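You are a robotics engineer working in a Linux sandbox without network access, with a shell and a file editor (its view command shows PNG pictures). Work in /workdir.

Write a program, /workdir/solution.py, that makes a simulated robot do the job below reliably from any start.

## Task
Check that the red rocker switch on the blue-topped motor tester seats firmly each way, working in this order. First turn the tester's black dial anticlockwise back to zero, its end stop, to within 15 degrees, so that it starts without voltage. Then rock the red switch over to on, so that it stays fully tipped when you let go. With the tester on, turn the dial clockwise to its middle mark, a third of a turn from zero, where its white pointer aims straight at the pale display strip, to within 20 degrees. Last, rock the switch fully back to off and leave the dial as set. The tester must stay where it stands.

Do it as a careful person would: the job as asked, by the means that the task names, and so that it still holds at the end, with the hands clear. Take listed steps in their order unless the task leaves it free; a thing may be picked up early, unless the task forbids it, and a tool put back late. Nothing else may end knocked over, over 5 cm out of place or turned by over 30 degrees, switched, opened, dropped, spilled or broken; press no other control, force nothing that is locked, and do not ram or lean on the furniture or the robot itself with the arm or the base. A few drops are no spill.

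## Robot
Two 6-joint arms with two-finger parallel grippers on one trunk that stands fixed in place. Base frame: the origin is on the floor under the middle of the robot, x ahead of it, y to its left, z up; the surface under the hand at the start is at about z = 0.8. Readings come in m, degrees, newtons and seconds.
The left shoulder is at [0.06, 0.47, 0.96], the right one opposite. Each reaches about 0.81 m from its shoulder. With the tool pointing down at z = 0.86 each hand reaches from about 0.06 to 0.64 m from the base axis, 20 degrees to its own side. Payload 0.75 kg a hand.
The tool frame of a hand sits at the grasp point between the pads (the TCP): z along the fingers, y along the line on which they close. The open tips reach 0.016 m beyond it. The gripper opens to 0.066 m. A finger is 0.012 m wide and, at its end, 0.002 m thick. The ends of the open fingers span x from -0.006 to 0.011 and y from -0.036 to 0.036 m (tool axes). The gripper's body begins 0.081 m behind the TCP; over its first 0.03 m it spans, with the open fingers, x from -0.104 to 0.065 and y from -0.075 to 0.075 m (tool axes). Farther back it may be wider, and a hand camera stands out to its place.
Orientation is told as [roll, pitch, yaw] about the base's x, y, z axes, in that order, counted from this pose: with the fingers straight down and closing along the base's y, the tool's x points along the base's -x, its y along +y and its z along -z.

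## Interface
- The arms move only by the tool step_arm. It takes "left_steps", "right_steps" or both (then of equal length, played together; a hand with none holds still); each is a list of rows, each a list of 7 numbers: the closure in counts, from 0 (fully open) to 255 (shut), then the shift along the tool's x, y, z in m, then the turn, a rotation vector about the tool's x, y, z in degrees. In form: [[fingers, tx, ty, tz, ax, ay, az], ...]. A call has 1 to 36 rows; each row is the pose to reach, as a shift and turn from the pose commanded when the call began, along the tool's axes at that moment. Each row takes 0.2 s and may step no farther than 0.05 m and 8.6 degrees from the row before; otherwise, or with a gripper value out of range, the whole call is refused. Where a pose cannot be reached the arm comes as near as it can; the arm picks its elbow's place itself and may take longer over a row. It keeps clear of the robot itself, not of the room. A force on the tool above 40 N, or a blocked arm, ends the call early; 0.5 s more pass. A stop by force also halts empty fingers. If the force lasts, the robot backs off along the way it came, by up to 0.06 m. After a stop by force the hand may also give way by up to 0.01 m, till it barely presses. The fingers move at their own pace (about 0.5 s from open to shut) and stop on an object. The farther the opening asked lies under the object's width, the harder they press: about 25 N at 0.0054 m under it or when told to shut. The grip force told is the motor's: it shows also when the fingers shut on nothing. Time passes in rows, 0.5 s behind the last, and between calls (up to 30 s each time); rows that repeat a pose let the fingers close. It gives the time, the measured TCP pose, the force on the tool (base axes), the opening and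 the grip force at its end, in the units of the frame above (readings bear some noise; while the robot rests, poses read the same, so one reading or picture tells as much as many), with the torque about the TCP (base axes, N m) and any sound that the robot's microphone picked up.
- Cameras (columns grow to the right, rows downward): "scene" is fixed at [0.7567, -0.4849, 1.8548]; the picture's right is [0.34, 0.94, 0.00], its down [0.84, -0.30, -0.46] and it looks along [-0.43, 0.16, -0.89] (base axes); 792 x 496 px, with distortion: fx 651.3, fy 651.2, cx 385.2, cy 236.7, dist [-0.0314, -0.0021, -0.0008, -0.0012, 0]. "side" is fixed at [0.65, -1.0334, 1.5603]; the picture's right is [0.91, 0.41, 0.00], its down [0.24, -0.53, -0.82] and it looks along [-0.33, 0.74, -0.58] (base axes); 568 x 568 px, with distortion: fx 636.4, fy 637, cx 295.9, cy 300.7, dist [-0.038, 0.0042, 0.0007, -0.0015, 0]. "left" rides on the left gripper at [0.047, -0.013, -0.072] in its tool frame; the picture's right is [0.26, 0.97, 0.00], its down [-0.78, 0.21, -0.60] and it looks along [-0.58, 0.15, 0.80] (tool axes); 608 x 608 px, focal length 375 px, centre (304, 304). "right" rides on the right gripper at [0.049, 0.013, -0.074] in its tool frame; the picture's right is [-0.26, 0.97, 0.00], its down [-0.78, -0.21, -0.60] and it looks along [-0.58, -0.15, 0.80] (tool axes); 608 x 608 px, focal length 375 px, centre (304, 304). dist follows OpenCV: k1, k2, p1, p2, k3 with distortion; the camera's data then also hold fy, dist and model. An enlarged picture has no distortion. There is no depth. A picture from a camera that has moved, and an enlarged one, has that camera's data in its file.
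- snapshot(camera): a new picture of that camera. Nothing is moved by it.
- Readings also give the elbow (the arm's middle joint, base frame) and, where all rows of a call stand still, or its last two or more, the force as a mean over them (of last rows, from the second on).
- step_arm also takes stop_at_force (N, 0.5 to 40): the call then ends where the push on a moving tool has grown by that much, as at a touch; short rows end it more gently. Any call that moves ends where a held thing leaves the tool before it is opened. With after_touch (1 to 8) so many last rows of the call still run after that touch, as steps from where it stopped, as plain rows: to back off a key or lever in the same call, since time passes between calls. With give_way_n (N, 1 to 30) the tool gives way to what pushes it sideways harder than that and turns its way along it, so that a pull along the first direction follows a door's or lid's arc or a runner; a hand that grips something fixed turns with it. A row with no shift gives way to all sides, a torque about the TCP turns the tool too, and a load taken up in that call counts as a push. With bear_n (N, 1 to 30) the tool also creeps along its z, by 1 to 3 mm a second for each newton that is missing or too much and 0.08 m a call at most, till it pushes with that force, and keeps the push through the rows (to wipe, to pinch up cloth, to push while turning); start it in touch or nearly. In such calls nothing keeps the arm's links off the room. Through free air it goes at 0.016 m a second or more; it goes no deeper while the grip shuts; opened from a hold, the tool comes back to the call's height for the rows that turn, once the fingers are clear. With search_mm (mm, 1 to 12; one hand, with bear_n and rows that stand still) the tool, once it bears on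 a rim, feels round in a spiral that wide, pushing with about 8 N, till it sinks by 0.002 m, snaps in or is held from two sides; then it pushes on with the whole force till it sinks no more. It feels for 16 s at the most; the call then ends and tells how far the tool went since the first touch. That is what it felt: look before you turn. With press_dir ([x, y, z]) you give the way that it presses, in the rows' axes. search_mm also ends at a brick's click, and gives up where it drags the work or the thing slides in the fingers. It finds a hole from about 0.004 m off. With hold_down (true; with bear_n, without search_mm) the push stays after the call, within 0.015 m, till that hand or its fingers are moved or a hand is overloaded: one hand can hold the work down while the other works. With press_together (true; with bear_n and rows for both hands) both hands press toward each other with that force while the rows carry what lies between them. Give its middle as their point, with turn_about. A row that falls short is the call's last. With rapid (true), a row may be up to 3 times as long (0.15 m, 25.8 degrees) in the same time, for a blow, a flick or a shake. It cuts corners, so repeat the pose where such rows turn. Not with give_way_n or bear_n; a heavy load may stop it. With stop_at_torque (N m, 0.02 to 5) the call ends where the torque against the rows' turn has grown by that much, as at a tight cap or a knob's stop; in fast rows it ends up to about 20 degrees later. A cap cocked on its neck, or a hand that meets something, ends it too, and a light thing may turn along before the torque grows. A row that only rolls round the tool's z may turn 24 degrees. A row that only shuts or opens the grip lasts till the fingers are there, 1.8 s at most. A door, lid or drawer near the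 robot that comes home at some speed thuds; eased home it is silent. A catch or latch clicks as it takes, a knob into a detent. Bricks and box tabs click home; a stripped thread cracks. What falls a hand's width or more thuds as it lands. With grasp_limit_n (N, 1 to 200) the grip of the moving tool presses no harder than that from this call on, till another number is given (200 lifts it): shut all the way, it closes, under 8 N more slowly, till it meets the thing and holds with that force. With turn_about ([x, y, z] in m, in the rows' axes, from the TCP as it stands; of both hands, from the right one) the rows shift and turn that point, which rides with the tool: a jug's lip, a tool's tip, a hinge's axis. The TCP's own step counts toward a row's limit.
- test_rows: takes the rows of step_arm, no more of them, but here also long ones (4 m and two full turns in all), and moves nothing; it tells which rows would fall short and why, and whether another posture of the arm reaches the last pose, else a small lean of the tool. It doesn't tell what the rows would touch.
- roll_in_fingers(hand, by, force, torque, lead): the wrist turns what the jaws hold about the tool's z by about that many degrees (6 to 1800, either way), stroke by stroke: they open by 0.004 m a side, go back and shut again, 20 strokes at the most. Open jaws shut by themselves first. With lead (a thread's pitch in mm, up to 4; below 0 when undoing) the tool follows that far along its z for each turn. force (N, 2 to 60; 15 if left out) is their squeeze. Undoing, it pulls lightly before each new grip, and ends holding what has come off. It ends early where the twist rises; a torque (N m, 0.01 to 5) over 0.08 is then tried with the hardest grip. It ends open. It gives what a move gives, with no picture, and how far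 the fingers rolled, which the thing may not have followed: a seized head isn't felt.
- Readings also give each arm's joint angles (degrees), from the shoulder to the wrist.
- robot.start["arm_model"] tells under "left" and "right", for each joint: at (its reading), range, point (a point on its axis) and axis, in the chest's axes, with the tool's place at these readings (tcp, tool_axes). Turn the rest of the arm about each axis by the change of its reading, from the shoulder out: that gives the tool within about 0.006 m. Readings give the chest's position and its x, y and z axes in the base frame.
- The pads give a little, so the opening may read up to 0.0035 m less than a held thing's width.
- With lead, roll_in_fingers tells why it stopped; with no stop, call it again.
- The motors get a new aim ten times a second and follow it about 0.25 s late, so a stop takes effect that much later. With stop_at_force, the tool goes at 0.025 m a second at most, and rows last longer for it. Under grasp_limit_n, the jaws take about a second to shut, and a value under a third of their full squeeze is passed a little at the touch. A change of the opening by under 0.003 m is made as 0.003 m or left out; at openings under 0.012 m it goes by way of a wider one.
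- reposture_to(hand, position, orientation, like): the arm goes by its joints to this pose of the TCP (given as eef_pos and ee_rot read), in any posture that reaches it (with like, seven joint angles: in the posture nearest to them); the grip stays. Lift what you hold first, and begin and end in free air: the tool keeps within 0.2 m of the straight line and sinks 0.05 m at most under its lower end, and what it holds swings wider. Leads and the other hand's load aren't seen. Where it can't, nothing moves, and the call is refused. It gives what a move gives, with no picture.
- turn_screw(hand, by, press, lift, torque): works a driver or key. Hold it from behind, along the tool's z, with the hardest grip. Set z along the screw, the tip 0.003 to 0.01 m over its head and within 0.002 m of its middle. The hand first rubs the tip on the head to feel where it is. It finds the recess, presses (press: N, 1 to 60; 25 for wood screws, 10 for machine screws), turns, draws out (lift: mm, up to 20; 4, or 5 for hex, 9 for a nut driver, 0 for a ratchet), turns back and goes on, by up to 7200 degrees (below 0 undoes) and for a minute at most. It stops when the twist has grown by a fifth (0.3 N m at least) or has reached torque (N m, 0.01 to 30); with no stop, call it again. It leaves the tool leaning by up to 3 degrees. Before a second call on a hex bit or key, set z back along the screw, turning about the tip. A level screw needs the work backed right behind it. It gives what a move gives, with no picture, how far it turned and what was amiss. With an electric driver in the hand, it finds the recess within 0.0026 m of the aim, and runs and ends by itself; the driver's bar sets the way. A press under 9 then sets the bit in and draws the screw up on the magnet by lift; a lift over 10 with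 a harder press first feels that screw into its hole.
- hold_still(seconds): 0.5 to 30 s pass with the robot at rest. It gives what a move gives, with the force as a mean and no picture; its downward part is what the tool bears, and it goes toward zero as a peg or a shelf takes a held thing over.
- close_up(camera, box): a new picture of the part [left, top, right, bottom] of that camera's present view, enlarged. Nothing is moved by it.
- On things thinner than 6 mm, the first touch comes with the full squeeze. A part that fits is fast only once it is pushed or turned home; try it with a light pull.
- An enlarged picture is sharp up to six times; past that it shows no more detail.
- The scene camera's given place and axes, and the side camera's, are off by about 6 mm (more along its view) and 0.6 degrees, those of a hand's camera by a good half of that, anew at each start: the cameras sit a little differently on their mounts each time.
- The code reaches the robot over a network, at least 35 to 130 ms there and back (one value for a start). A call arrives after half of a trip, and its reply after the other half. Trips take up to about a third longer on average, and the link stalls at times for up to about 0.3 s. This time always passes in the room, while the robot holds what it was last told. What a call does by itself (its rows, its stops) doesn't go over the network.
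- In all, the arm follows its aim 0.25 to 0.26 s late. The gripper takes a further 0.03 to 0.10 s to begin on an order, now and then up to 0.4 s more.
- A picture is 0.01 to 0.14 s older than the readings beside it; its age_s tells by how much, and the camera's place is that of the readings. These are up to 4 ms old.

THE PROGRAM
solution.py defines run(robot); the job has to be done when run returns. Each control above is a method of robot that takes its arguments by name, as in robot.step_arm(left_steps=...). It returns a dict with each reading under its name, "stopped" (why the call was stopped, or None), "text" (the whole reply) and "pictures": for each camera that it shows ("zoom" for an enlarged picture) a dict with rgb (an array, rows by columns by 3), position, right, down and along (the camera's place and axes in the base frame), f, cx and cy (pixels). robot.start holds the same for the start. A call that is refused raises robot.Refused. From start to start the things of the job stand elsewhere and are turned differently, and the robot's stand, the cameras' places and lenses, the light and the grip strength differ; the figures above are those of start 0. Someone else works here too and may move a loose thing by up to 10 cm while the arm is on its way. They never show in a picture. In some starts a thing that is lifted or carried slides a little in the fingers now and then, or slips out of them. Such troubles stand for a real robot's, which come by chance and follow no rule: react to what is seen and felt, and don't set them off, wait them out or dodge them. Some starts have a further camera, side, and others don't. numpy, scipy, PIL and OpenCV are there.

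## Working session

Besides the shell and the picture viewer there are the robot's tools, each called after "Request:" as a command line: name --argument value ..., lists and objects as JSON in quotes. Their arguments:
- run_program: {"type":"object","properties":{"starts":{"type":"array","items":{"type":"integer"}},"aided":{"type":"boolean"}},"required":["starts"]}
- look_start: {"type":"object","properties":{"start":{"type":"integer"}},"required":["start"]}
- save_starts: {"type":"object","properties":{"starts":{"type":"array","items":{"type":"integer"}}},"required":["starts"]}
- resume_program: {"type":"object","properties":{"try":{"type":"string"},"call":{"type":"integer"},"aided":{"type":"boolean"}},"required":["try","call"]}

Start 0 reads:
t: 0.0
left_eef_pos: [0.2857, 0.0521, 1.0818]
left_ee_rot: [0.6, 0.3, -0.1]
left_ft_force: [-0.4, -0.3, 0.1]
left_ft_torque: [0.03, 0.01, 0.01]
left_grip_width: 0.0659
left_grip_force: 0.0
left_joint angles: [61.6, 26.8, 0.0, 47.6, 0.0, 106.3, 61.5]
left_elbow: [0.15, 0.3039, 1.201]
right_eef_pos: [0.2925, -0.751, 1.0678]
right_ee_rot: [1.6, 1.5, -0.1]
right_ft_force: [0.6, 0.1, 0.6]
right_ft_torque: [0.05, 0.01, 0.02]
right_grip_width: 0.0659
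right_grip_force: 0.1
right_joint angles: [-50.3, 2.5, 0.0, 85.5, -0.1, 94.2, -50.3]
right_elbow: [0.1058, -0.526, 1.2571]
chest position: [-0.0, -0.0002, 0.96]
chest axes: [[1.0, -0.0002, 0.0], [0.0002, 1.0, 0.0], [0.0, 0.0, 1.0]]
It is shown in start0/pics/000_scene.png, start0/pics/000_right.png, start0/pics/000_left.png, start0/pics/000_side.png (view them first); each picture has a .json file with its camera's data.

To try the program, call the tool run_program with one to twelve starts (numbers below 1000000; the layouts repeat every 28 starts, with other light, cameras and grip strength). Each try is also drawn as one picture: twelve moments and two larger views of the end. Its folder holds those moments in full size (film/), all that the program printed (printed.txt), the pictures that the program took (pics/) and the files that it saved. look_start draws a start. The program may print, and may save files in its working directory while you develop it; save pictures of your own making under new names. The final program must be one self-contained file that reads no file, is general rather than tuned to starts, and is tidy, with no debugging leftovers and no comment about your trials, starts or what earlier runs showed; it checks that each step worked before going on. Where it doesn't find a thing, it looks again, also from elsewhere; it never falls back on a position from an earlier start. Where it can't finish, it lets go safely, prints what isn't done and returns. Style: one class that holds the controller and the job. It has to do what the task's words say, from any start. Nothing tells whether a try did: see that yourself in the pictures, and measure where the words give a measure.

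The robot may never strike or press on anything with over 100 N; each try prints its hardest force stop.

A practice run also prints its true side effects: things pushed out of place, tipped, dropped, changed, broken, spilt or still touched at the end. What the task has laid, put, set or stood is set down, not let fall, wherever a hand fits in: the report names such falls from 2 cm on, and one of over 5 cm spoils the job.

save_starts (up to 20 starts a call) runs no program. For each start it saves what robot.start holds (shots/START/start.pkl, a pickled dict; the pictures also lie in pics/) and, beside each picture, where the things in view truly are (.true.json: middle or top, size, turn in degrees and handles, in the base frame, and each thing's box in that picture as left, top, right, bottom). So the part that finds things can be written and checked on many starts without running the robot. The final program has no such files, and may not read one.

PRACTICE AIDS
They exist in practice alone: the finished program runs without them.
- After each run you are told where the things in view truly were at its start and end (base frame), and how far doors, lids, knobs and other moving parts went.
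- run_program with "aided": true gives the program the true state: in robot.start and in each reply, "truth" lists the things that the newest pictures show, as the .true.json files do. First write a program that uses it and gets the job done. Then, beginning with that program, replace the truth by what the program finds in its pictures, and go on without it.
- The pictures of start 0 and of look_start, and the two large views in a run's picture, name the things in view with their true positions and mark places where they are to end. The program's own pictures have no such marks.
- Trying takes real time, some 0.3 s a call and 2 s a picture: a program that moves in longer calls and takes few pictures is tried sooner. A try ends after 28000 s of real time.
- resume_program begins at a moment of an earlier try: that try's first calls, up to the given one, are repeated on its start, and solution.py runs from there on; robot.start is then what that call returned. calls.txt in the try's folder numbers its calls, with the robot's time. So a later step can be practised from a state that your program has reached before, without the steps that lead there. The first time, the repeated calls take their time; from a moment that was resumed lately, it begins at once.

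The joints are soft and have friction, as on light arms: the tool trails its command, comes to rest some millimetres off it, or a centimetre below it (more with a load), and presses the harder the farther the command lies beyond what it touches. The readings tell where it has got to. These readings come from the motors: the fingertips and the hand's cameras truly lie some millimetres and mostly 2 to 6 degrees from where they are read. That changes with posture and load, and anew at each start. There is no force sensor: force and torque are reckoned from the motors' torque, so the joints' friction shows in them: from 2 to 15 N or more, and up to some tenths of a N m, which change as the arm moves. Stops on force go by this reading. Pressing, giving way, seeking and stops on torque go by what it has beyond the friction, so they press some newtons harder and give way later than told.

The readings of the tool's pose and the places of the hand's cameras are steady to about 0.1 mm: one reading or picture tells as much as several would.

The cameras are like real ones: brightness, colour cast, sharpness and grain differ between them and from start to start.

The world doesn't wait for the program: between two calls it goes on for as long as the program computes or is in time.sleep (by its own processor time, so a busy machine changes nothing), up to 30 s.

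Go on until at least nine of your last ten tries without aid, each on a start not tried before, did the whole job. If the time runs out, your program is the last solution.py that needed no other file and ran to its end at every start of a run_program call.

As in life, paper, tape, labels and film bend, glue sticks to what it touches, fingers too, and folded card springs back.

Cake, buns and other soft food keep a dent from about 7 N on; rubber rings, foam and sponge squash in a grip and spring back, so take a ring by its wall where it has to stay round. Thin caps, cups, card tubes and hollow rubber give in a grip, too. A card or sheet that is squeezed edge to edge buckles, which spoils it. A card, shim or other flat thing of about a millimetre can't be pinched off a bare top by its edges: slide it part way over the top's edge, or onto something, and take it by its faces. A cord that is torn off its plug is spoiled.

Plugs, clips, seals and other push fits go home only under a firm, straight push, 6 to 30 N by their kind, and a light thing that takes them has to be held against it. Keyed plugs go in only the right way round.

```bash
cd /workdir; ls -laR . | head -50; cat start0/pics/*.json; nproc; free -g; python3 -c "import cv2, scipy, numpy; print(cv2.__version__, scipy.__version__, numpy.__version__)"
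```

```text
.:
total 16
drwxr-xr-x  4 agent agent 4096 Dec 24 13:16 .
drwxr-xr-x 22 root  root  4096 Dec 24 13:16 ..
drwxr-xr-x  2 agent agent 4096 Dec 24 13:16 pics
drwxr-xr-x  3 agent agent 4096 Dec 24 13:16 start0

./pics:
total 8
drwxr-xr-x 2 agent agent 4096 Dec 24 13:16 .
drwxr-xr-x 4 agent agent 4096 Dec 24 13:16 ..

./start0:
total 12
drwxr-xr-x 3 agent agent 4096 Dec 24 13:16 .
drwxr-xr-x 4 agent agent 4096 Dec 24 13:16 ..
drwxr-xr-x 2 agent agent 4096 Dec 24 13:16 pics

./start0/pics:
total 2036
drwxr-xr-x 2 agent agent   4096 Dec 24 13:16 .
drwxr-xr-x 3 agent agent   4096 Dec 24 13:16 ..
-rw-r--r-- 1 agent agent    194 Jan  1  1970 000_left.json
-rw-r--r-- 1 agent agent 497178 Jan  1  1970 000_left.png
-rw-r--r-- 1 agent agent    198 Jan  1  1970 000_right.json
-rw-r--r-- 1 agent agent 519621 Jan  1  1970 000_right.png
-rw-r--r-- 1 agent agent    279 Jan  1  1970 000_scene.json
-rw-r--r-- 1 agent agent 574602 Jan  1  1970 000_scene.png
-rw-r--r-- 1 agent agent    273 Jan  1  1970 000_side.json
-rw-r--r-- 1 agent agent 460868 Jan  1  1970 000_side.png
{"position": [0.2388, 0.0379, 1.1536], "right": [-0.2543, 0.9671, 0.0115], "down": [0.7799, 0.198, 0.5938], "along": [0.5719, 0.16, -0.8045], "f": 375.4, "cx": 304.0, "cy": 304.0, "age_s": 0.03}{"position": [0.2458, -0.7397, 1.1424], "right": [0.2592, 0.9656, 0.0202], "down": [0.7905, -0.224, 0.5701], "along": [0.555, -0.1319, -0.8214], "f": 375.4, "cx": 304.0, "cy": 304.0, "age_s": 0.027}{"position": [0.7567, -0.4849, 1.8548], "right": [0.3427, 0.9394, 0.0], "down": [0.8355, -0.3048, -0.4573], "along": [-0.4296, 0.1567, -0.8893], "f": 651.3, "cx": 385.2, "cy": 236.7, "fy": 651.2, "dist": [-0.0314, -0.0021, -0.0008, -0.0012, 0], "model": "radial", "age_s": 0.043}{"position": [0.65, -1.0334, 1.5603], "right": [0.9129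, 0.4083, 0.0], "down": [0.236, -0.5278, -0.8159], "along": [-0.3331, 0.7448, -0.5781], "f": 636.4, "cx": 295.9, "cy": 300.7, "fy": 637.0, "dist": [-0.038, 0.0042, 0.0007, -0.0015, 0], "model": "radial", "age_s": 0.027}2
               total        used        free      shared  buff/cache   available
Mem:               3           0           3           0           0           3
Swap:              0           0           0
4.12.0 1.16.1 2.3.5
```

View /workdir/start0/pics/000_scene.png

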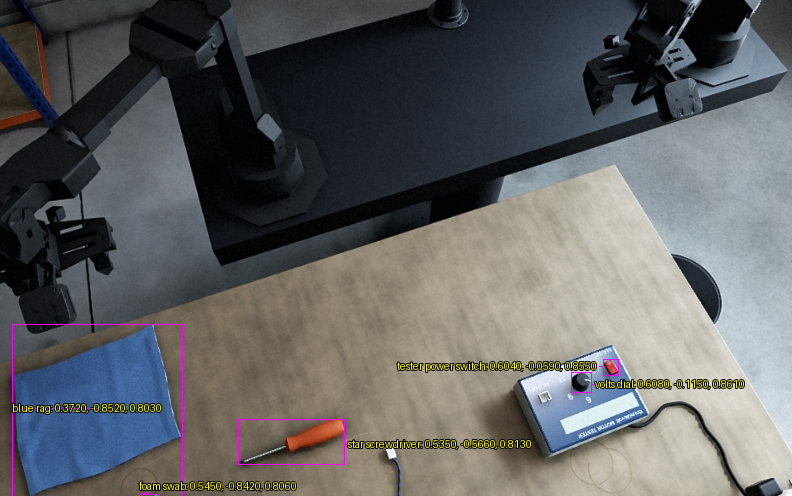

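View /workdir/start0/pics/000_side.png

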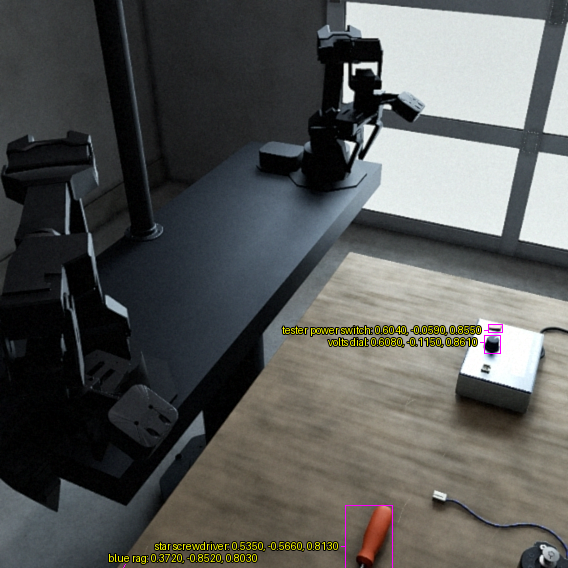

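View /workdir/start0/pics/000_left.png

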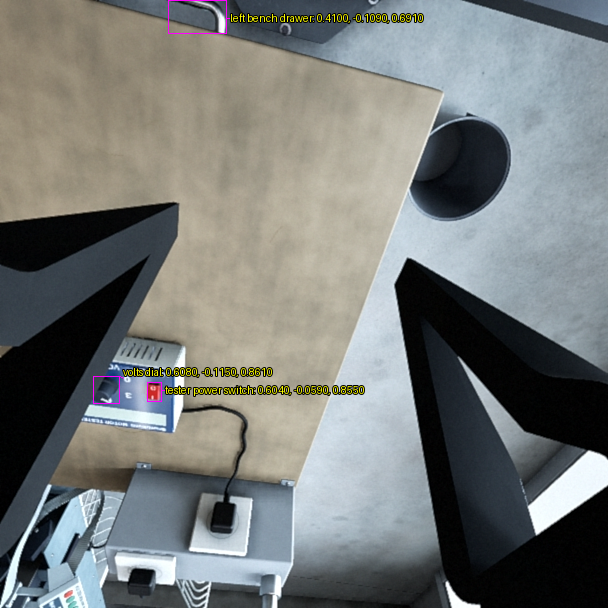

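View /workdir/start0/pics/000_right.png

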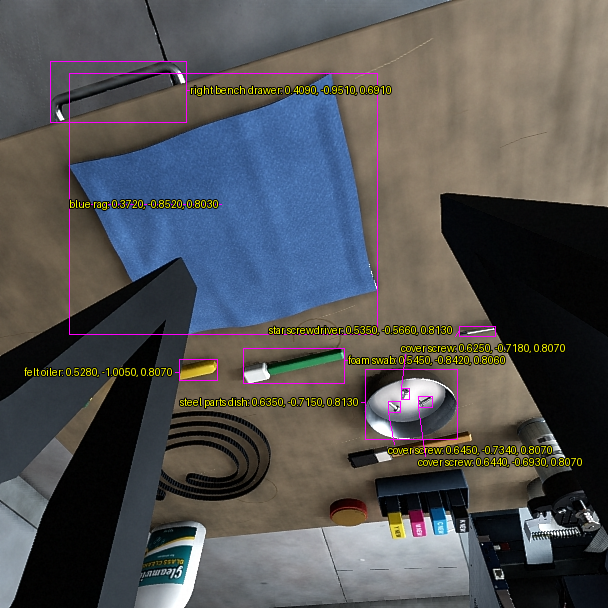

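Request:
save_starts --starts '[0,1,2,3,4,5,6,7,8,9,10,11,12,13,14,15,16,17,18,19]'

```text
shots/0: start.pkl, pics/000_scene.true.json, pics/000_right.true.json, pics/000_left.true.json, pics/000_side.true.json
shots/1: start.pkl, pics/000_scene.true.json, pics/000_right.true.json, pics/000_left.true.json, pics/000_side.true.json
shots/2: start.pkl, pics/000_scene.true.json, pics/000_right.true.json, pics/000_left.true.json, pics/000_side.true.json
shots/3: start.pkl, pics/000_scene.true.json, pics/000_right.true.json, pics/000_left.true.json, pics/000_side.true.json
shots/4: start.pkl, pics/000_scene.true.json, pics/000_right.true.json, pics/000_left.true.json, pics/000_side.true.json
shots/5: start.pkl, pics/000_scene.true.json, pics/000_right.true.json, pics/000_left.true.json, pics/000_side.true.json
shots/6: start.pkl, pics/000_scene.true.json, pics/000_right.true.json, pics/000_left.true.json, pics/000_side.true.json
shots/7: start.pkl, pics/000_scene.true.json, pics/000_right.true.json, pics/000_left.true.json, pics/000_side.true.json
shots/8: start.pkl, pics/000_scene.true.json, pics/000_right.true.json, pics/000_left.true.json, pics/000_side.true.json
shots/9: start.pkl, pics/000_scene.true.json, pics/000_right.true.json, pics/000_left.true.json, pics/000_side.true.json
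shots/10: start.pkl, pics/000_scene.true.json, pics/000_right.true.json, pics/000_left.true.json, pics/000_side.true.json
shots/11: start.pkl, pics/000_scene.true.json, pics/000_right.true.json, pics/000_left.true.json, pics/000_side.true.json
shots/12: start.pkl, pics/000_scene.true.json, pics/000_right.true.json, pics/000_left.true.json, pics/000_side.true.json
shots/13: start.pkl, pics/000_scene.true.json, pics/000_right.true.json, pics/000_left.true.json, pics/000_side.true.json
shots/14: start.pkl, pics/000_scene.true.json, pics/000_right.true.json, pics/000_left.true.json, pics/000_side.true.json
shots/15: start.pkl, pics/000_scene.true.json, pics/000_right.true.json, pics/000_left.true.json, pics/000_side.true.json
shots/16: start.pkl, pics/000_scene.true.json, pics/000_right.true.json, pics/000_left.true.json, pics/000_side.true.json
shots/17: start.pkl, pics/000_scene.true.json, pics/000_right.true.json, pics/000_left.true.json, pics/000_side.true.json
shots/18: start.pkl, pics/000_scene.true.json, pics/000_right.true.json, pics/000_left.true.json, pics/000_side.true.json
shots/19: start.pkl, pics/000_scene.true.json, pics/000_right.true.json, pics/000_left.true.json, pics/000_side.true.json
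```

```bash
cd /workdir; ls shots/0 shots/0/pics; cat shots/0/pics/000_scene.true.json; echo; python3 -c "
import pickle, numpy as np
s=pickle.load(open('shots/0/start.pkl','rb'))
for k,v in s.items():
    if k=='pictures':
        for c,p in v.items(): print(c,{a:(b if a!='rgb' else (b.shape,b.dtype)) for a,b in p.items()})
    else: print(k,repr(v))
"
```

```text
shots/0:
pics
start.pkl

shots/0/pics:
000_left.json
000_left.png
000_left.true.json
000_right.json
000_right.png
000_right.true.json
000_scene.json
000_scene.png
000_scene.true.json
000_side.json
000_side.png
000_side.true.json
{"time_s": 0.0, "things": [{"name": "volts dial", "centre": [0.608, -0.115, 0.861], "handles": [[0.608, -0.115, 0.865]], "moves": "turns", "axis": [0.0, 0.0, -1.0], "pivot": [0.608, -0.115, 0.852], "now": 60.0, "shut_open": [0.0, 240.0], "box": [571, 372, 591, 392]}, {"name": "tester power switch", "centre": [0.604, -0.059, 0.855], "handles": [[0.604, -0.059, 0.859]], "moves": "turns", "axis": [0.0, 1.0, 0.0], "pivot": [0.605, -0.059, 0.852], "now": -12.0, "shut_open": [-12.0, 12.0], "box": [603, 359, 618, 375]}, {"name": "blue rag", "centre": [0.372, -0.852, 0.803], "corners": [[0.474, -0.965, 0.803], [0.463, -0.729, 0.803], [0.261, -0.736, 0.803], [0.273, -0.972, 0.803]], "top_z": 0.805, "own_corners": [[0.261, -0.736, 0.803], [0.273, -0.972, 0.803], [0.474, -0.965, 0.803], [0.463, -0.729, 0.803]], "lies_open": 1.0, "box": [12, 324, 182, 498]}, {"name": "foam swab", "centre": [0.545, -0.842, 0.806], "size": [0.125, 0.02, 0.014], "yaw": -87.0, "tilt": 1, "foot_top_z": [0.798, 0.815], "box": [139, 494, 159, 502]}, {"name": "star screwdriver", "centre": [0.535, -0.566, 0.813], "size": [0.027, 0.027, 0.168], "yaw": 0.0, "tilt": 90, "foot_top_z": [0.8, 0.827], "box": [238, 419, 344, 464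]}, {"name": "cover screw", "centre": [0.625, -0.718, 0.807], "size": [0.009, 0.009, 0.017], "yaw": -135.0, "tilt": 80, "foot_top_z": [0.8, 0.814]}, {"name": "felt oiler", "centre": [0.528, -1.005, 0.807], "size": [0.14, 0.014, 0.014], "yaw": -87.0, "tilt": 0, "foot_top_z": [0.8, 0.814]}, {"name": "steel parts dish", "centre": [0.635, -0.715, 0.813], "size": [0.112, 0.109, 0.027], "yaw": -90.0, "tilt": 0, "foot_top_z": [0.8, 0.827]}, {"name": "left bench drawer", "centre": [0.41, -0.109, 0.691], "handles": [[0.222, -0.109, 0.705]], "moves": "slides", "axis": [-1.0, 0.0, 0.0], "now": 0.0, "shut_open": [0.0, 0.33]}, {"name": "right bench drawer", "centre": [0.409, -0.951, 0.691], "handles": [[0.222, -0.951, 0.705]], "moves": "slides", "axis": [-1.0, 0.0, 0.0], "now": 0.0, "shut_open": [0.0, 0.33]}, {"name": "cover screw", "centre": [0.645, -0.734, 0.807], "size": [0.009, 0.009, 0.017], "yaw": 100.0, "tilt": 80, "foot_top_z": [0.8, 0.814]}, {"name": "cover screw", "centre": [0.644, -0.693, 0.807], "size": [0.009, 0.009, 0.017], "yaw": -130.0, "tilt": 80, "foot_top_z": [0.8, 0.814]}]}
stopped None
text 't: 0.0\nleft_eef_pos: [0.2857, 0.0521, 1.0818]\nleft_ee_rot: [0.6, 0.3, -0.1]\nleft_ft_force: [-0.4, -0.3, 0.1]\nleft_ft_torque: [0.03, 0.01, 0.01]\nleft_grip_width: 0.0659\nleft_grip_force: 0.0\nleft_joint angles: [61.6, 26.8, 0.0, 47.6, 0.0, 106.3, 61.5]\nleft_elbow: [0.15, 0.3039, 1.201]\nright_eef_pos: [0.2925, -0.751, 1.0678]\nright_ee_rot: [1.6, 1.5, -0.1]\nright_ft_force: [0.6, 0.1, 0.6]\nright_ft_torque: [0.05, 0.01, 0.02]\nright_grip_width: 0.0659\nright_grip_force: 0.1\nright_joint angles: [-50.3, 2.5, 0.0, 85.5, -0.1, 94.2, -50.3]\nright_elbow: [0.1058, -0.526, 1.2571]\nchest position: [-0.0, -0.0002, 0.96]\nchest axes: [[1.0, -0.0002, 0.0], [0.0002, 1.0, 0.0], [0.0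, 0.0, 1.0]]'
t 0.0
left_eef_pos [0.2857, 0.0521, 1.0818]
left_ee_rot [0.6, 0.3, -0.1]
left_ft_force [-0.4, -0.3, 0.1]
left_ft_torque [0.03, 0.01, 0.01]
left_grip_width 0.0659
left_grip_force 0.0
left_joint angles [61.6, 26.8, 0.0, 47.6, 0.0, 106.3, 61.5]
left_elbow [0.15, 0.3039, 1.201]
right_eef_pos [0.2925, -0.751, 1.0678]
right_ee_rot [1.6, 1.5, -0.1]
right_ft_force [0.6, 0.1, 0.6]
right_ft_torque [0.05, 0.01, 0.02]
right_grip_width 0.0659
right_grip_force 0.1
right_joint angles [-50.3, 2.5, 0.0, 85.5, -0.1, 94.2, -50.3]
right_elbow [0.1058, -0.526, 1.2571]
chest position [-0.0, -0.0002, 0.96]
chest axes [[1.0, -0.0002, 0.0], [0.0002, 1.0, 0.0], [0.0, 0.0, 1.0]]
scene {'position': array([ 0.7567, -0.4849,  1.8548]), 'right': array([0.3427, 0.9394, 0.    ]), 'down': array([ 0.8355, -0.3048, -0.4573]), 'along': array([-0.4296,  0.1567, -0.8893]), 'f': 651.3, 'cx': 385.2, 'cy': 236.7, 'fy': 651.2, 'dist': array([-0.0314, -0.0021, -0.0008, -0.0012,  0.    ]), 'model': 'radial', 'age_s': 0.043, 'rgb': ((496, 792, 3), dtype('uint8'))}
right {'position': array([ 0.2458, -0.7397,  1.1424]), 'right': array([0.2592, 0.9656, 0.0202]), 'down': array([ 0.7905, -0.224 ,  0.5701]), 'along': array([ 0.555 , -0.1319, -0.8214]), 'f': 375.4, 'cx': 304.0, 'cy': 304.0, 'age_s': 0.027, 'rgb': ((608, 608, 3), dtype('uint8'))}
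left {'position': array([0.2388, 0.0379, 1.1536]), 'right': array([-0.2543,  0.9671,  0.0115]), 'down': array([0.7799, 0.198 , 0.5938]), 'along': array([ 0.5719,  0.16  , -0.8045]), 'f': 375.4, 'cx': 304.0, 'cy': 304.0, 'age_s': 0.03, 'rgb': ((608, 608, 3), dtype('uint8'))}
side {'position': array([ 0.65  , -1.0334,  1.5603]), 'right': array([0.9129, 0.4083, 0.    ]), 'down': array([ 0.236 , -0.5278, -0.8159]), 'along': array([-0.3331,  0.7448, -0.5781]), 'f': 636.4, 'cx': 295.9, 'cy': 300.7, 'fy': 637.0, 'dist': array([-0.038 ,  0.0042,  0.0007, -0.0015,  0.    ]), 'model': 'radial', 'age_s': 0.027, 'rgb': ((568, 568, 3), dtype('uint8'))}
arm_model {'left': {'at': [61.62, 26.79, 0.0, 47.62, 0.04, 106.29, 61.55], 'range': [[-175.0, 175.0], [-104.0, 70.0], [0.0, 0.0], [2.0, 178.0], [-175.0, 175.0], [-105.0, 126.0], [-175.0, 175.0]], 'point': [[0.06, 0.47, -0.0481], [0.06, 0.47, 0.0], [0.06, 0.47, 0.0], [0.1495, 0.3042, 0.241], [0.2411, 0.1348, 0.2947], [0.2869, 0.05, 0.3216], [0.2862, 0.0511, 0.2168]], 'axis': [[0.0, 0.0, -1.0], [0.8799, 0.4752, 0.0], [0.0, 0.0, 0.0], [0.8799, 0.4752, 0.0], [-0.4578, 0.8475, -0.2688], [0.8799, 0.4751, -0.0007], [0.0064, -0.0104, 0.9999]], 'slides': [False, False, False, False, False, False, False], 'tcp': [0.2857, 0.0521, 0.1219], 'tool_axes': [[-1.0, 0.0007, 0.0056], [0.0008, 0.9999, 0.0104], [-0.0056, 0.0104, -0.9999]]}, 'right': {'at': [-50.31, 2.52, 0.0, 85.5, -0.13, 94.19, -50.26], 'range': [[-175.0, 175.0], [-104.0, 70.0], [0.0, 0.0], [2.0, 178.0], [-175.0, 175.0], [-105.0, 126.0], [-175.0, 175.0]], 'point': [[0.06, -0.47, -0.048], [0.06, -0.47, 0.0], [0.06, -0.47, 0.0], [0.1064, -0.5259, 0.2971], [0.2341, -0.6798, 0.304], [0.2979, -0.7567, 0.3074], [0.2951, -0.7537, 0.2028]], 'axis': [[0.0, 0.0, 1.0], [0.7695, 0.6386, 0.0], [0.0, 0.0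, 0.0], [0.7695, 0.6386, 0.0], [0.6382, -0.7691, 0.0345], [0.7696, 0.6386, -0.0023], [-0.0264, 0.0282, -0.9993]], 'slides': [False, False, False, False, False, False, False], 'tcp': [0.2927, -0.751, 0.1078], 'tool_axes': [[-0.9997, 0.0014, 0.0256], [0.0021, 0.9996, 0.0282], [-0.0256, 0.0282, -0.9993]]}}
```

Request:
save_starts --starts '[20,21,22,23,24,25,26,27,28,29,30,31,32,33,34,35,36,37,38,39]'

```text
shots/20: start.pkl, pics/000_scene.true.json, pics/000_right.true.json, pics/000_left.true.json, pics/000_side.true.json
shots/21: start.pkl, pics/000_scene.true.json, pics/000_right.true.json, pics/000_left.true.json, pics/000_side.true.json
shots/22: start.pkl, pics/000_scene.true.json, pics/000_right.true.json, pics/000_left.true.json, pics/000_side.true.json
shots/23: start.pkl, pics/000_scene.true.json, pics/000_right.true.json, pics/000_left.true.json, pics/000_side.true.json
shots/24: start.pkl, pics/000_scene.true.json, pics/000_right.true.json, pics/000_left.true.json, pics/000_side.true.json
shots/25: start.pkl, pics/000_scene.true.json, pics/000_right.true.json, pics/000_left.true.json, pics/000_side.true.json
shots/26: start.pkl, pics/000_scene.true.json, pics/000_right.true.json, pics/000_left.true.json, pics/000_side.true.json
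shots/27: start.pkl, pics/000_scene.true.json, pics/000_right.true.json, pics/000_left.true.json, pics/000_side.true.json
shots/28: start.pkl, pics/000_scene.true.json, pics/000_right.true.json, pics/000_left.true.json, pics/000_side.true.json
shots/29: start.pkl, pics/000_scene.true.json, pics/000_right.true.json, pics/000_left.true.json, pics/000_side.true.json
shots/30: start.pkl, pics/000_scene.true.json, pics/000_right.true.json, pics/000_left.true.json, pics/000_side.true.json
shots/31: start.pkl, pics/000_scene.true.json, pics/000_right.true.json, pics/000_left.true.json, pics/000_side.true.json
shots/32: start.pkl, pics/000_scene.true.json, pics/000_right.true.json, pics/000_left.true.json, pics/000_side.true.json
shots/33: start.pkl, pics/000_scene.true.json, pics/000_right.true.json, pics/000_left.true.json, pics/000_side.true.json
shots/34: start.pkl, pics/000_scene.true.json, pics/000_right.true.json, pics/000_left.true.json, pics/000_side.true.json
shots/35: start.pkl, pics/000_scene.true.json, pics/000_right.true.json, pics/000_left.true.json, pics/000_side.true.json
shots/36: start.pkl, pics/000_scene.true.json, pics/000_right.true.json, pics/000_left.true.json, pics/000_side.true.json
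shots/37: start.pkl, pics/000_scene.true.json, pics/000_right.true.json, pics/000_left.true.json, pics/000_side.true.json
shots/38: start.pkl, pics/000_scene.true.json, pics/000_right.true.json, pics/000_left.true.json, pics/000_side.true.json
shots/39: start.pkl, pics/000_scene.true.json, pics/000_right.true.json, pics/000_left.true.json, pics/000_side.true.json
```

```bash
cd /workdir; cat > summ.py <<'E'
import pickle, json, glob, numpy as np, os
for i in sorted(int(d) for d in os.listdir('shots')):
    s=pickle.load(open(f'shots/{i}/start.pkl','rb'))
    th={}
    vis={}
    for f in glob.glob(f'shots/{i}/pics/*.true.json'):
        c=f.split('_')[-1].split('.')[0]
        for t in json.load(open(f))['things']:
            th[t['name']]=t
            if 'box' in t: vis.setdefault(t['name'],[]).append(c)
    d=th.get('volts dial'); w=th.get('tester power switch')
    print(i, list(s['pictures']), 'L',s['left_eef_pos'],'R',s['right_eef_pos'], 'chest',s['chest position'])
    print('    dial',d['pivot'],d['now'],vis.get('volts dial'),'sw',w['pivot'],w['axis'],w['now'],vis.get('tester power switch'), 'cam', s['pictures']['scene']['position'], s['pictures']['scene']['f'], s['pictures']['scene']['rgb'].shape)
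E
python3 summ.py
```

```text
0 ['scene', 'right', 'left', 'side'] L [0.2857, 0.0521, 1.0818] R [0.2925, -0.751, 1.0678] chest [-0.0, -0.0002, 0.96]
    dial [0.608, -0.115, 0.852] 60.0 ['side', 'scene', 'left'] sw [0.605, -0.059, 0.852] [0.0, 1.0, 0.0] -12.0 ['side', 'scene', 'left'] cam [ 0.7567 -0.4849  1.8548] 651.3 (496, 792, 3)
1 ['scene', 'right', 'left', 'side'] L [0.284, 0.0593, 1.0816] R [0.3468, -0.2345, 1.0833] chest [0.0, 0.0001, 0.9601]
    dial [0.609, -0.115, 0.852] 60.0 ['side', 'scene', 'right'] sw [0.605, -0.059, 0.852] [0.0, 1.0, 0.0] -12.0 ['side', 'scene', 'left'] cam [ 0.6282 -0.0938  1.7067] 674.2 (496, 792, 3)
2 ['scene', 'right', 'left', 'side'] L [0.2764, 0.0881, 1.0823] R [0.3034, -0.1826, 1.0833] chest [0.0001, 0.0001, 0.9599]
    dial [0.609, -0.115, 0.852] 60.0 ['side', 'scene', 'right'] sw [0.605, -0.059, 0.852] [0.0, 1.0, 0.0] -12.0 ['side', 'scene', 'right', 'left'] cam [ 0.589  -0.0773  1.7242] 674.2 (496, 792, 3)
3 ['scene', 'right', 'left', 'side'] L [0.2741, 0.0956, 1.0821] R [0.3143, -0.1636, 1.0832] chest [0.0001, 0.0001, 0.9601]
    dial [0.609, -0.115, 0.852] 60.0 ['side', 'scene', 'right'] sw [0.605, -0.059, 0.852] [0.0, 1.0, 0.0] -12.0 ['side', 'scene'] cam [ 0.5396 -0.1694  1.7244] 674.2 (496, 792, 3)
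4 ['scene', 'right', 'left', 'side'] L [0.2712, 0.1021, 1.0823] R [0.342, -0.2403, 1.0825] chest [0.0001, 0.0002, 0.96]
    dial [0.609, -0.115, 0.852] 60.0 ['side', 'scene', 'right'] sw [0.605, -0.059, 0.852] [0.0, 1.0, 0.0] -12.0 ['side', 'scene'] cam [ 0.3808 -0.0874  1.736 ] 674.2 (496, 792, 3)
5 ['scene', 'right', 'left', 'side'] L [0.2825, 0.0691, 1.0812] R [0.3031, -0.183, 1.0829] chest [-0.0, 0.0001, 0.96]
    dial [0.608, -0.115, 0.852] 60.0 ['side', 'scene', 'right'] sw [0.605, -0.059, 0.852] [0.0, 1.0, 0.0] -12.0 ['side', 'scene', 'right'] cam [ 0.5467 -0.0397  1.7273] 674.2 (496, 792, 3)
6 ['scene', 'right', 'left', 'side'] L [0.2773, 0.0845, 1.0819] R [0.3103, -0.1706, 1.083] chest [-0.0002, -0.0001, 0.9599]
    dial [0.609, -0.115, 0.852] 60.0 ['side', 'scene', 'right'] sw [0.605, -0.059, 0.852] [0.0, 1.0, 0.0] -12.0 ['side', 'scene', 'right', 'left'] cam [ 0.5092 -0.0936  1.7356] 674.2 (496, 792, 3)
7 ['scene', 'right', 'left', 'side'] L [0.2639, 0.1208, 1.0832] R [0.3031, -0.1832, 1.0825] chest [0.0001, -0.0, 0.9602]
    dial [0.608, -0.065, 0.852] 60.0 ['side', 'scene', 'right', 'left'] sw [0.605, -0.009, 0.852] [0.0, 1.0, 0.0] -12.0 ['side', 'scene', 'left'] cam [ 0.6425 -0.0691  1.7058] 674.2 (496, 792, 3)
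8 ['scene', 'right', 'left', 'side'] L [0.2668, 0.114, 1.1202] R [0.3161, -0.73, 1.0716] chest [0.0001, -0.0001, 0.96]
    dial [0.609, -0.065, 0.852] 60.0 ['side', 'scene'] sw [0.605, -0.009, 0.852] [0.0, 1.0, 0.0] -12.0 ['side', 'scene'] cam [ 0.4549 -0.2176  1.9451] 674.2 (496, 792, 3)
9 ['scene', 'right', 'left', 'side'] L [0.2856, 0.051, 1.0809] R [0.3038, -0.1818, 1.1061] chest [-0.0001, -0.0002, 0.9601]
    dial [0.608, -0.115, 0.852] 60.0 ['side', 'scene', 'right', 'left'] sw [0.605, -0.059, 0.852] [0.0, 1.0, 0.0] -12.0 ['side', 'scene', 'right', 'left'] cam [ 0.3512 -0.0632  1.7263] 674.2 (496, 792, 3)
10 ['scene', 'right', 'left', 'side'] L [0.2636, 0.1222, 1.0821] R [0.2627, -0.1235, 1.1222] chest [-0.0001, -0.0, 0.96]
    dial [0.608, -0.065, 0.852] 60.0 ['side', 'scene', 'right'] sw [0.605, -0.009, 0.852] [0.0, 1.0, 0.0] -12.0 ['side', 'scene', 'right', 'left'] cam [0.5373 0.2507 1.6871] 674.2 (496, 792, 3)
11 ['scene', 'right', 'left', 'side'] L [0.2836, 0.062, 1.0819] R [0.3038, -0.1821, 1.0832] chest [0.0002, -0.0002, 0.9601]
    dial [0.609, -0.115, 0.852] 60.0 ['side', 'scene', 'right'] sw [0.605, -0.059, 0.852] [0.0, 1.0, 0.0] -12.0 ['side', 'scene', 'right', 'left'] cam [ 0.5915 -0.248   1.6922] 674.2 (496, 792, 3)
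12 ['scene', 'right', 'left', 'side'] L [0.2798, 0.0779, 1.0817] R [0.3438, -0.2386, 1.0828] chest [-0.0001, 0.0, 0.96]
    dial [0.609, -0.115, 0.852] 60.0 ['side', 'scene', 'right'] sw [0.605, -0.059, 0.852] [0.0, 1.0, 0.0] -12.0 ['side', 'scene', 'left'] cam [ 0.5423 -0.0402  1.7236] 674.2 (496, 792, 3)
13 ['scene', 'right', 'left', 'side'] L [0.2773, 0.086, 1.0817] R [0.3121, -0.1677, 1.0825] chest [0.0001, -0.0001, 0.96]
    dial [0.608, -0.115, 0.852] 60.0 ['side', 'scene', 'right', 'left'] sw [0.605, -0.059, 0.852] [0.0, 1.0, 0.0] -12.0 ['side', 'scene', 'right', 'left'] cam [0.6726 0.0616 1.6933] 674.2 (496, 792, 3)
14 ['scene', 'right', 'left', 'side'] L [0.2647, 0.1191, 1.0829] R [0.3078, -0.1758, 1.0826] chest [-0.0003, -0.0001, 0.96]
    dial [0.558, -0.065, 0.852] 60.0 ['side', 'scene', 'right'] sw [0.555, -0.009, 0.852] [0.0, 1.0, 0.0] -12.0 ['side', 'scene', 'left'] cam [0.2933 0.0262 1.7104] 674.2 (496, 792, 3)
15 ['scene', 'right', 'left', 'side'] L [0.2726, 0.1003, 1.1243] R [0.3091, -0.1739, 1.0833] chest [0.0001, -0.0, 0.9601]
    dial [0.609, -0.115, 0.852] 60.0 ['side', 'scene', 'right'] sw [0.605, -0.059, 0.852] [0.0, 1.0, 0.0] -12.0 ['side', 'scene', 'right'] cam [ 0.5796 -0.1068  1.7266] 646.8 (496, 792, 3)
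16 ['scene', 'right', 'left', 'side'] L [0.2767, 0.0885, 1.0819] R [0.3062, -0.1789, 1.1078] chest [0.0001, -0.0001, 0.9601]
    dial [0.559, -0.065, 0.852] 60.0 ['side', 'scene', 'right', 'left'] sw [0.555, -0.009, 0.852] [0.0, 1.0, 0.0] -12.0 ['side', 'scene', 'left'] cam [ 0.6328 -0.1495  1.6755] 674.2 (496, 792, 3)
17 ['scene', 'right', 'left', 'side'] L [0.2784, 0.0835, 1.082] R [0.2883, -0.2059, 1.1183] chest [0.0001, 0.0001, 0.9599]
    dial [0.608, -0.115, 0.852] 60.0 ['side', 'scene', 'right'] sw [0.605, -0.059, 0.852] [0.0, 1.0, 0.0] -12.0 ['side', 'scene', 'right', 'left'] cam [0.5881 0.0427 1.7121] 674.2 (496, 792, 3)
18 ['scene', 'right', 'left', 'side'] L [0.2755, 0.0909, 1.1212] R [0.3506, -0.228, 1.0831] chest [-0.0, 0.0001, 0.96]
    dial [0.609, -0.115, 0.852] 60.0 ['side', 'scene'] sw [0.605, -0.059, 0.852] [0.0, 1.0, 0.0] -12.0 ['side', 'scene'] cam [ 0.6106 -0.1916  1.7029] 667.8 (496, 792, 3)
19 ['scene', 'right', 'left', 'side'] L [0.2731, 0.0984, 1.0824] R [0.3109, -0.1708, 1.1224] chest [-0.0, 0.0, 0.9599]
    dial [0.608, -0.065, 0.852] 60.0 ['side', 'scene', 'right', 'left'] sw [0.605, -0.009, 0.852] [0.0, 1.0, 0.0] -12.0 ['side', 'scene', 'right', 'left'] cam [ 0.5834 -0.0501  1.7208] 674.2 (496, 792, 3)
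20 ['scene', 'right', 'left', 'side'] L [0.2622, 0.1253, 1.1105] R [0.2657, -0.1166, 1.0825] chest [-0.0001, -0.0001, 0.9602]
    dial [0.609, -0.065, 0.852] 60.0 ['side', 'scene', 'right', 'left'] sw [0.605, -0.009, 0.852] [0.0, 1.0, 0.0] -12.0 ['side', 'scene', 'right', 'left'] cam [0.484  0.2078 1.7142] 674.2 (496, 792, 3)
21 ['scene', 'right', 'left', 'side'] L [0.283, 0.0646, 1.0818] R [0.2583, -0.132, 1.1224] chest [0.0001, -0.0, 0.9599]
    dial [0.609, -0.115, 0.852] 60.0 ['side', 'scene', 'right'] sw [0.605, -0.059, 0.852] [0.0, 1.0, 0.0] -12.0 ['side', 'scene', 'right', 'left'] cam [ 0.5416 -0.1635  1.7292] 674.2 (496, 792, 3)
22 ['scene', 'right', 'left', 'side'] L [0.2838, 0.0609, 1.0813] R [0.2918, -0.2004, 1.1385] chest [-0.0002, -0.0, 0.96]
    dial [0.609, -0.115, 0.852] 60.0 ['side', 'scene', 'right'] sw [0.605, -0.059, 0.852] [0.0, 1.0, 0.0] -12.0 ['side', 'scene', 'right', 'left'] cam [ 0.5449 -0.2729  1.6935] 674.2 (496, 792, 3)
23 ['scene', 'right', 'left', 'side'] L [0.2808, 0.0732, 1.0821] R [0.3144, -0.7311, 1.0696] chest [0.0002, 0.0002, 0.9601]
    dial [0.558, -0.065, 0.852] 60.0 ['side', 'scene'] sw [0.555, -0.009, 0.852] [0.0, 1.0, 0.0] -12.0 ['side', 'scene', 'left'] cam [ 0.6142 -0.3448  1.8892] 648.8 (496, 792, 3)
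24 ['scene', 'right', 'left', 'side'] L [0.2815, 0.0724, 1.1143] R [0.2951, -0.1962, 1.1452] chest [-0.0, -0.0002, 0.9599]
    dial [0.609, -0.115, 0.852] 60.0 ['side', 'scene', 'right', 'left'] sw [0.605, -0.059, 0.852] [0.0, 1.0, 0.0] -12.0 ['side', 'scene', 'right', 'left'] cam [ 0.5905 -0.0617  1.7198] 674.2 (496, 792, 3)
25 ['scene', 'right', 'left', 'side'] L [0.2838, 0.0607, 1.0813] R [0.3489, -0.2309, 1.0828] chest [-0.0, 0.0001, 0.96]
    dial [0.609, -0.115, 0.852] 60.0 ['side', 'scene', 'right', 'left'] sw [0.605, -0.059, 0.852] [0.0, 1.0, 0.0] -12.0 ['side', 'scene', 'left'] cam [ 0.5441 -0.0991  1.7245] 674.2 (496, 792, 3)
26 ['scene', 'right', 'left', 'side'] L [0.2826, 0.0679, 1.0812] R [0.2988, -0.1912, 1.1233] chest [0.0, 0.0, 0.96]
    dial [0.609, -0.115, 0.852] 60.0 ['side', 'scene', 'right'] sw [0.605, -0.059, 0.852] [0.0, 1.0, 0.0] -12.0 ['side', 'scene', 'right', 'left'] cam [ 0.5864 -0.0345  1.7198] 674.2 (496, 792, 3)
27 ['scene', 'right', 'left', 'side'] L [0.2737, 0.0985, 1.0825] R [0.2665, -0.1148, 1.0819] chest [0.0001, 0.0001, 0.96]
    dial [0.608, -0.065, 0.852] 60.0 ['side', 'scene', 'right'] sw [0.605, -0.009, 0.852] [0.0, 1.0, 0.0] -12.0 ['side', 'scene', 'right', 'left'] cam [ 0.5644 -0.2392  1.6887] 674.2 (496, 792, 3)
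28 ['scene', 'right', 'left', 'side'] L [0.2794, 0.0794, 1.0825] R [0.3116, -0.1678, 1.0835] chest [-0.0, 0.0001, 0.9602]
    dial [0.609, -0.115, 0.852] 60.0 ['side', 'scene', 'right'] sw [0.605, -0.059, 0.852] [0.0, 1.0, 0.0] -12.0 ['side', 'scene', 'right', 'left'] cam [ 0.5621 -0.1766  1.7174] 674.2 (496, 792, 3)
29 ['scene', 'right', 'left', 'side'] L [0.2814, 0.0715, 1.0818] R [0.304, -0.1827, 1.1263] chest [-0.0002, -0.0002, 0.9602]
    dial [0.609, -0.115, 0.852] 60.0 ['side', 'scene', 'right'] sw [0.605, -0.059, 0.852] [0.0, 1.0, 0.0] -12.0 ['side', 'scene', 'right'] cam [ 0.5453 -0.2651  1.6965] 674.2 (496, 792, 3)
30 ['scene', 'right', 'left', 'side'] L [0.2832, 0.0645, 1.082] R [0.3524, -0.225, 1.0828] chest [-0.0, -0.0001, 0.9599]
    dial [0.609, -0.115, 0.852] 60.0 ['side', 'scene', 'right'] sw [0.605, -0.059, 0.852] [0.0, 1.0, 0.0] -12.0 ['side', 'scene', 'left'] cam [ 0.5471 -0.1462  1.7128] 674.2 (496, 792, 3)
31 ['scene', 'right', 'left', 'side'] L [0.2839, 0.062, 1.0819] R [0.3008, -0.1875, 1.1078] chest [-0.0001, 0.0002, 0.9601]
    dial [0.609, -0.115, 0.852] 60.0 ['side', 'scene', 'right'] sw [0.605, -0.059, 0.852] [0.0, 1.0, 0.0] -12.0 ['side', 'scene', 'left'] cam [ 0.511  -0.1026  1.7297] 674.2 (496, 792, 3)
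32 ['scene', 'right', 'left', 'side'] L [0.2789, 0.081, 1.0821] R [0.3762, -0.2612, 1.083] chest [-0.0, 0.0, 0.9598]
    dial [0.608, -0.115, 0.852] 60.0 ['side', 'scene'] sw [0.605, -0.059, 0.852] [0.0, 1.0, 0.0] -12.0 ['side', 'scene', 'left'] cam [0.6523 0.0237 1.692 ] 674.2 (496, 792, 3)
33 ['scene', 'right', 'left', 'side'] L [0.2802, 0.078, 1.1031] R [0.3053, -0.1798, 1.0831] chest [-0.0001, -0.0001, 0.9601]
    dial [0.608, -0.115, 0.852] 60.0 ['side', 'scene', 'right'] sw [0.605, -0.059, 0.852] [0.0, 1.0, 0.0] -12.0 ['side', 'scene', 'right'] cam [ 0.5686 -0.1868  1.7132] 674.2 (496, 792, 3)
34 ['scene', 'right', 'left', 'side'] L [0.2828, 0.0645, 1.0816] R [0.3035, -0.1824, 1.0827] chest [-0.0, -0.0001, 0.96]
    dial [0.609, -0.115, 0.852] 60.0 ['side', 'scene', 'right'] sw [0.605, -0.059, 0.852] [0.0, 1.0, 0.0] -12.0 ['side', 'scene', 'right', 'left'] cam [ 0.5223 -0.078   1.7303] 674.2 (496, 792, 3)
35 ['scene', 'right', 'left', 'side'] L [0.267, 0.1139, 1.083] R [0.3088, -0.1737, 1.0828] chest [-0.0001, -0.0001, 0.9599]
    dial [0.609, -0.065, 0.852] 60.0 ['side', 'scene', 'right', 'left'] sw [0.605, -0.009, 0.852] [0.0, 1.0, 0.0] -12.0 ['side', 'scene', 'right', 'left'] cam [0.6417 0.1205 1.689 ] 674.2 (496, 792, 3)
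36 ['scene', 'right', 'left', 'side'] L [0.2739, 0.0966, 1.0814] R [0.2637, -0.1194, 1.0823] chest [0.0001, -0.0002, 0.9599]
    dial [0.609, -0.065, 0.852] 60.0 ['side', 'scene', 'right'] sw [0.605, -0.009, 0.852] [0.0, 1.0, 0.0] -12.0 ['side', 'scene', 'right'] cam [ 0.5355 -0.0755  1.7266] 674.2 (496, 792, 3)
37 ['scene', 'right', 'left', 'side'] L [0.2706, 0.1049, 1.0817] R [0.3086, -0.1737, 1.0823] chest [-0.0001, 0.0002, 0.9601]
    dial [0.609, -0.115, 0.852] 60.0 ['side', 'scene', 'right'] sw [0.605, -0.059, 0.852] [0.0, 1.0, 0.0] -12.0 ['side', 'scene', 'right', 'left'] cam [ 0.5169 -0.1153  1.737 ] 674.2 (496, 792, 3)
38 ['scene', 'right', 'left', 'side'] L [0.2723, 0.1008, 1.0818] R [0.2666, -0.1141, 1.0823] chest [0.0001, 0.0, 0.9598]
    dial [0.608, -0.065, 0.852] 60.0 ['side', 'scene', 'right', 'left'] sw [0.605, -0.009, 0.852] [0.0, 1.0, 0.0] -12.0 ['side', 'scene', 'right', 'left'] cam [ 0.5172 -0.1275  1.7259] 674.2 (496, 792, 3)
39 ['scene', 'right', 'left', 'side'] L [0.2744, 0.0941, 1.0823] R [0.3122, -0.1681, 1.0836] chest [0.0, 0.0, 0.96]
    dial [0.609, -0.115, 0.852] 60.0 ['side', 'scene', 'right'] sw [0.605, -0.059, 0.852] [0.0, 1.0, 0.0] -12.0 ['side', 'scene', 'right'] cam [ 0.5633 -0.0446  1.7314] 674.2 (496, 792, 3)
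```

```bash
cd /workdir; mkdir -p view; cat > mont.py <<'E'
import cv2, numpy as np, sys
def mont(ims, cols, size=None):
    if size: ims=[cv2.resize(i,size,interpolation=cv2.INTER_AREA if size[0]<i.shape[1] else cv2.INTER_CUBIC) for i in ims]
    while len(ims)%cols: ims.append(np.zeros_like(ims[0]))
    return np.vstack([np.hstack(ims[i:i+cols]) for i in range(0,len(ims),cols)])
E
python3 -c "
from mont import *
import json
ims=[]
for i in range(1,21):
    im=cv2.imread(f'shots/{i}/pics/000_scene.png'); cv2.putText(im,str(i),(10,40),0,1.4,(0,255,255),3); ims.append(im)
cv2.imwrite('view/scenes.png',mont(ims,4,(475,298)))
ims=[]
for i in range(40):
    im=cv2.imread(f'shots/{i}/pics/000_scene.png')
    t=[t for t in json.load(open(f'shots/{i}/pics/000_scene.true.json'))['things'] if t['name']=='volts dial'][0]
    b=t['box']; c=((b[0]+b[2])/2,(b[1]+b[3])/2+15)
    im=cv2.getRectSubPix(im,(180,180),c); im=cv2.resize(im,(240,240),interpolation=cv2.INTER_CUBIC); cv2.putText(im,str(i),(5,20),0,.7,(0,255,255),2); ims.append(im)
cv2.imwrite('view/crops.png',mont(ims,8))
"
```

```text
(no output)
```

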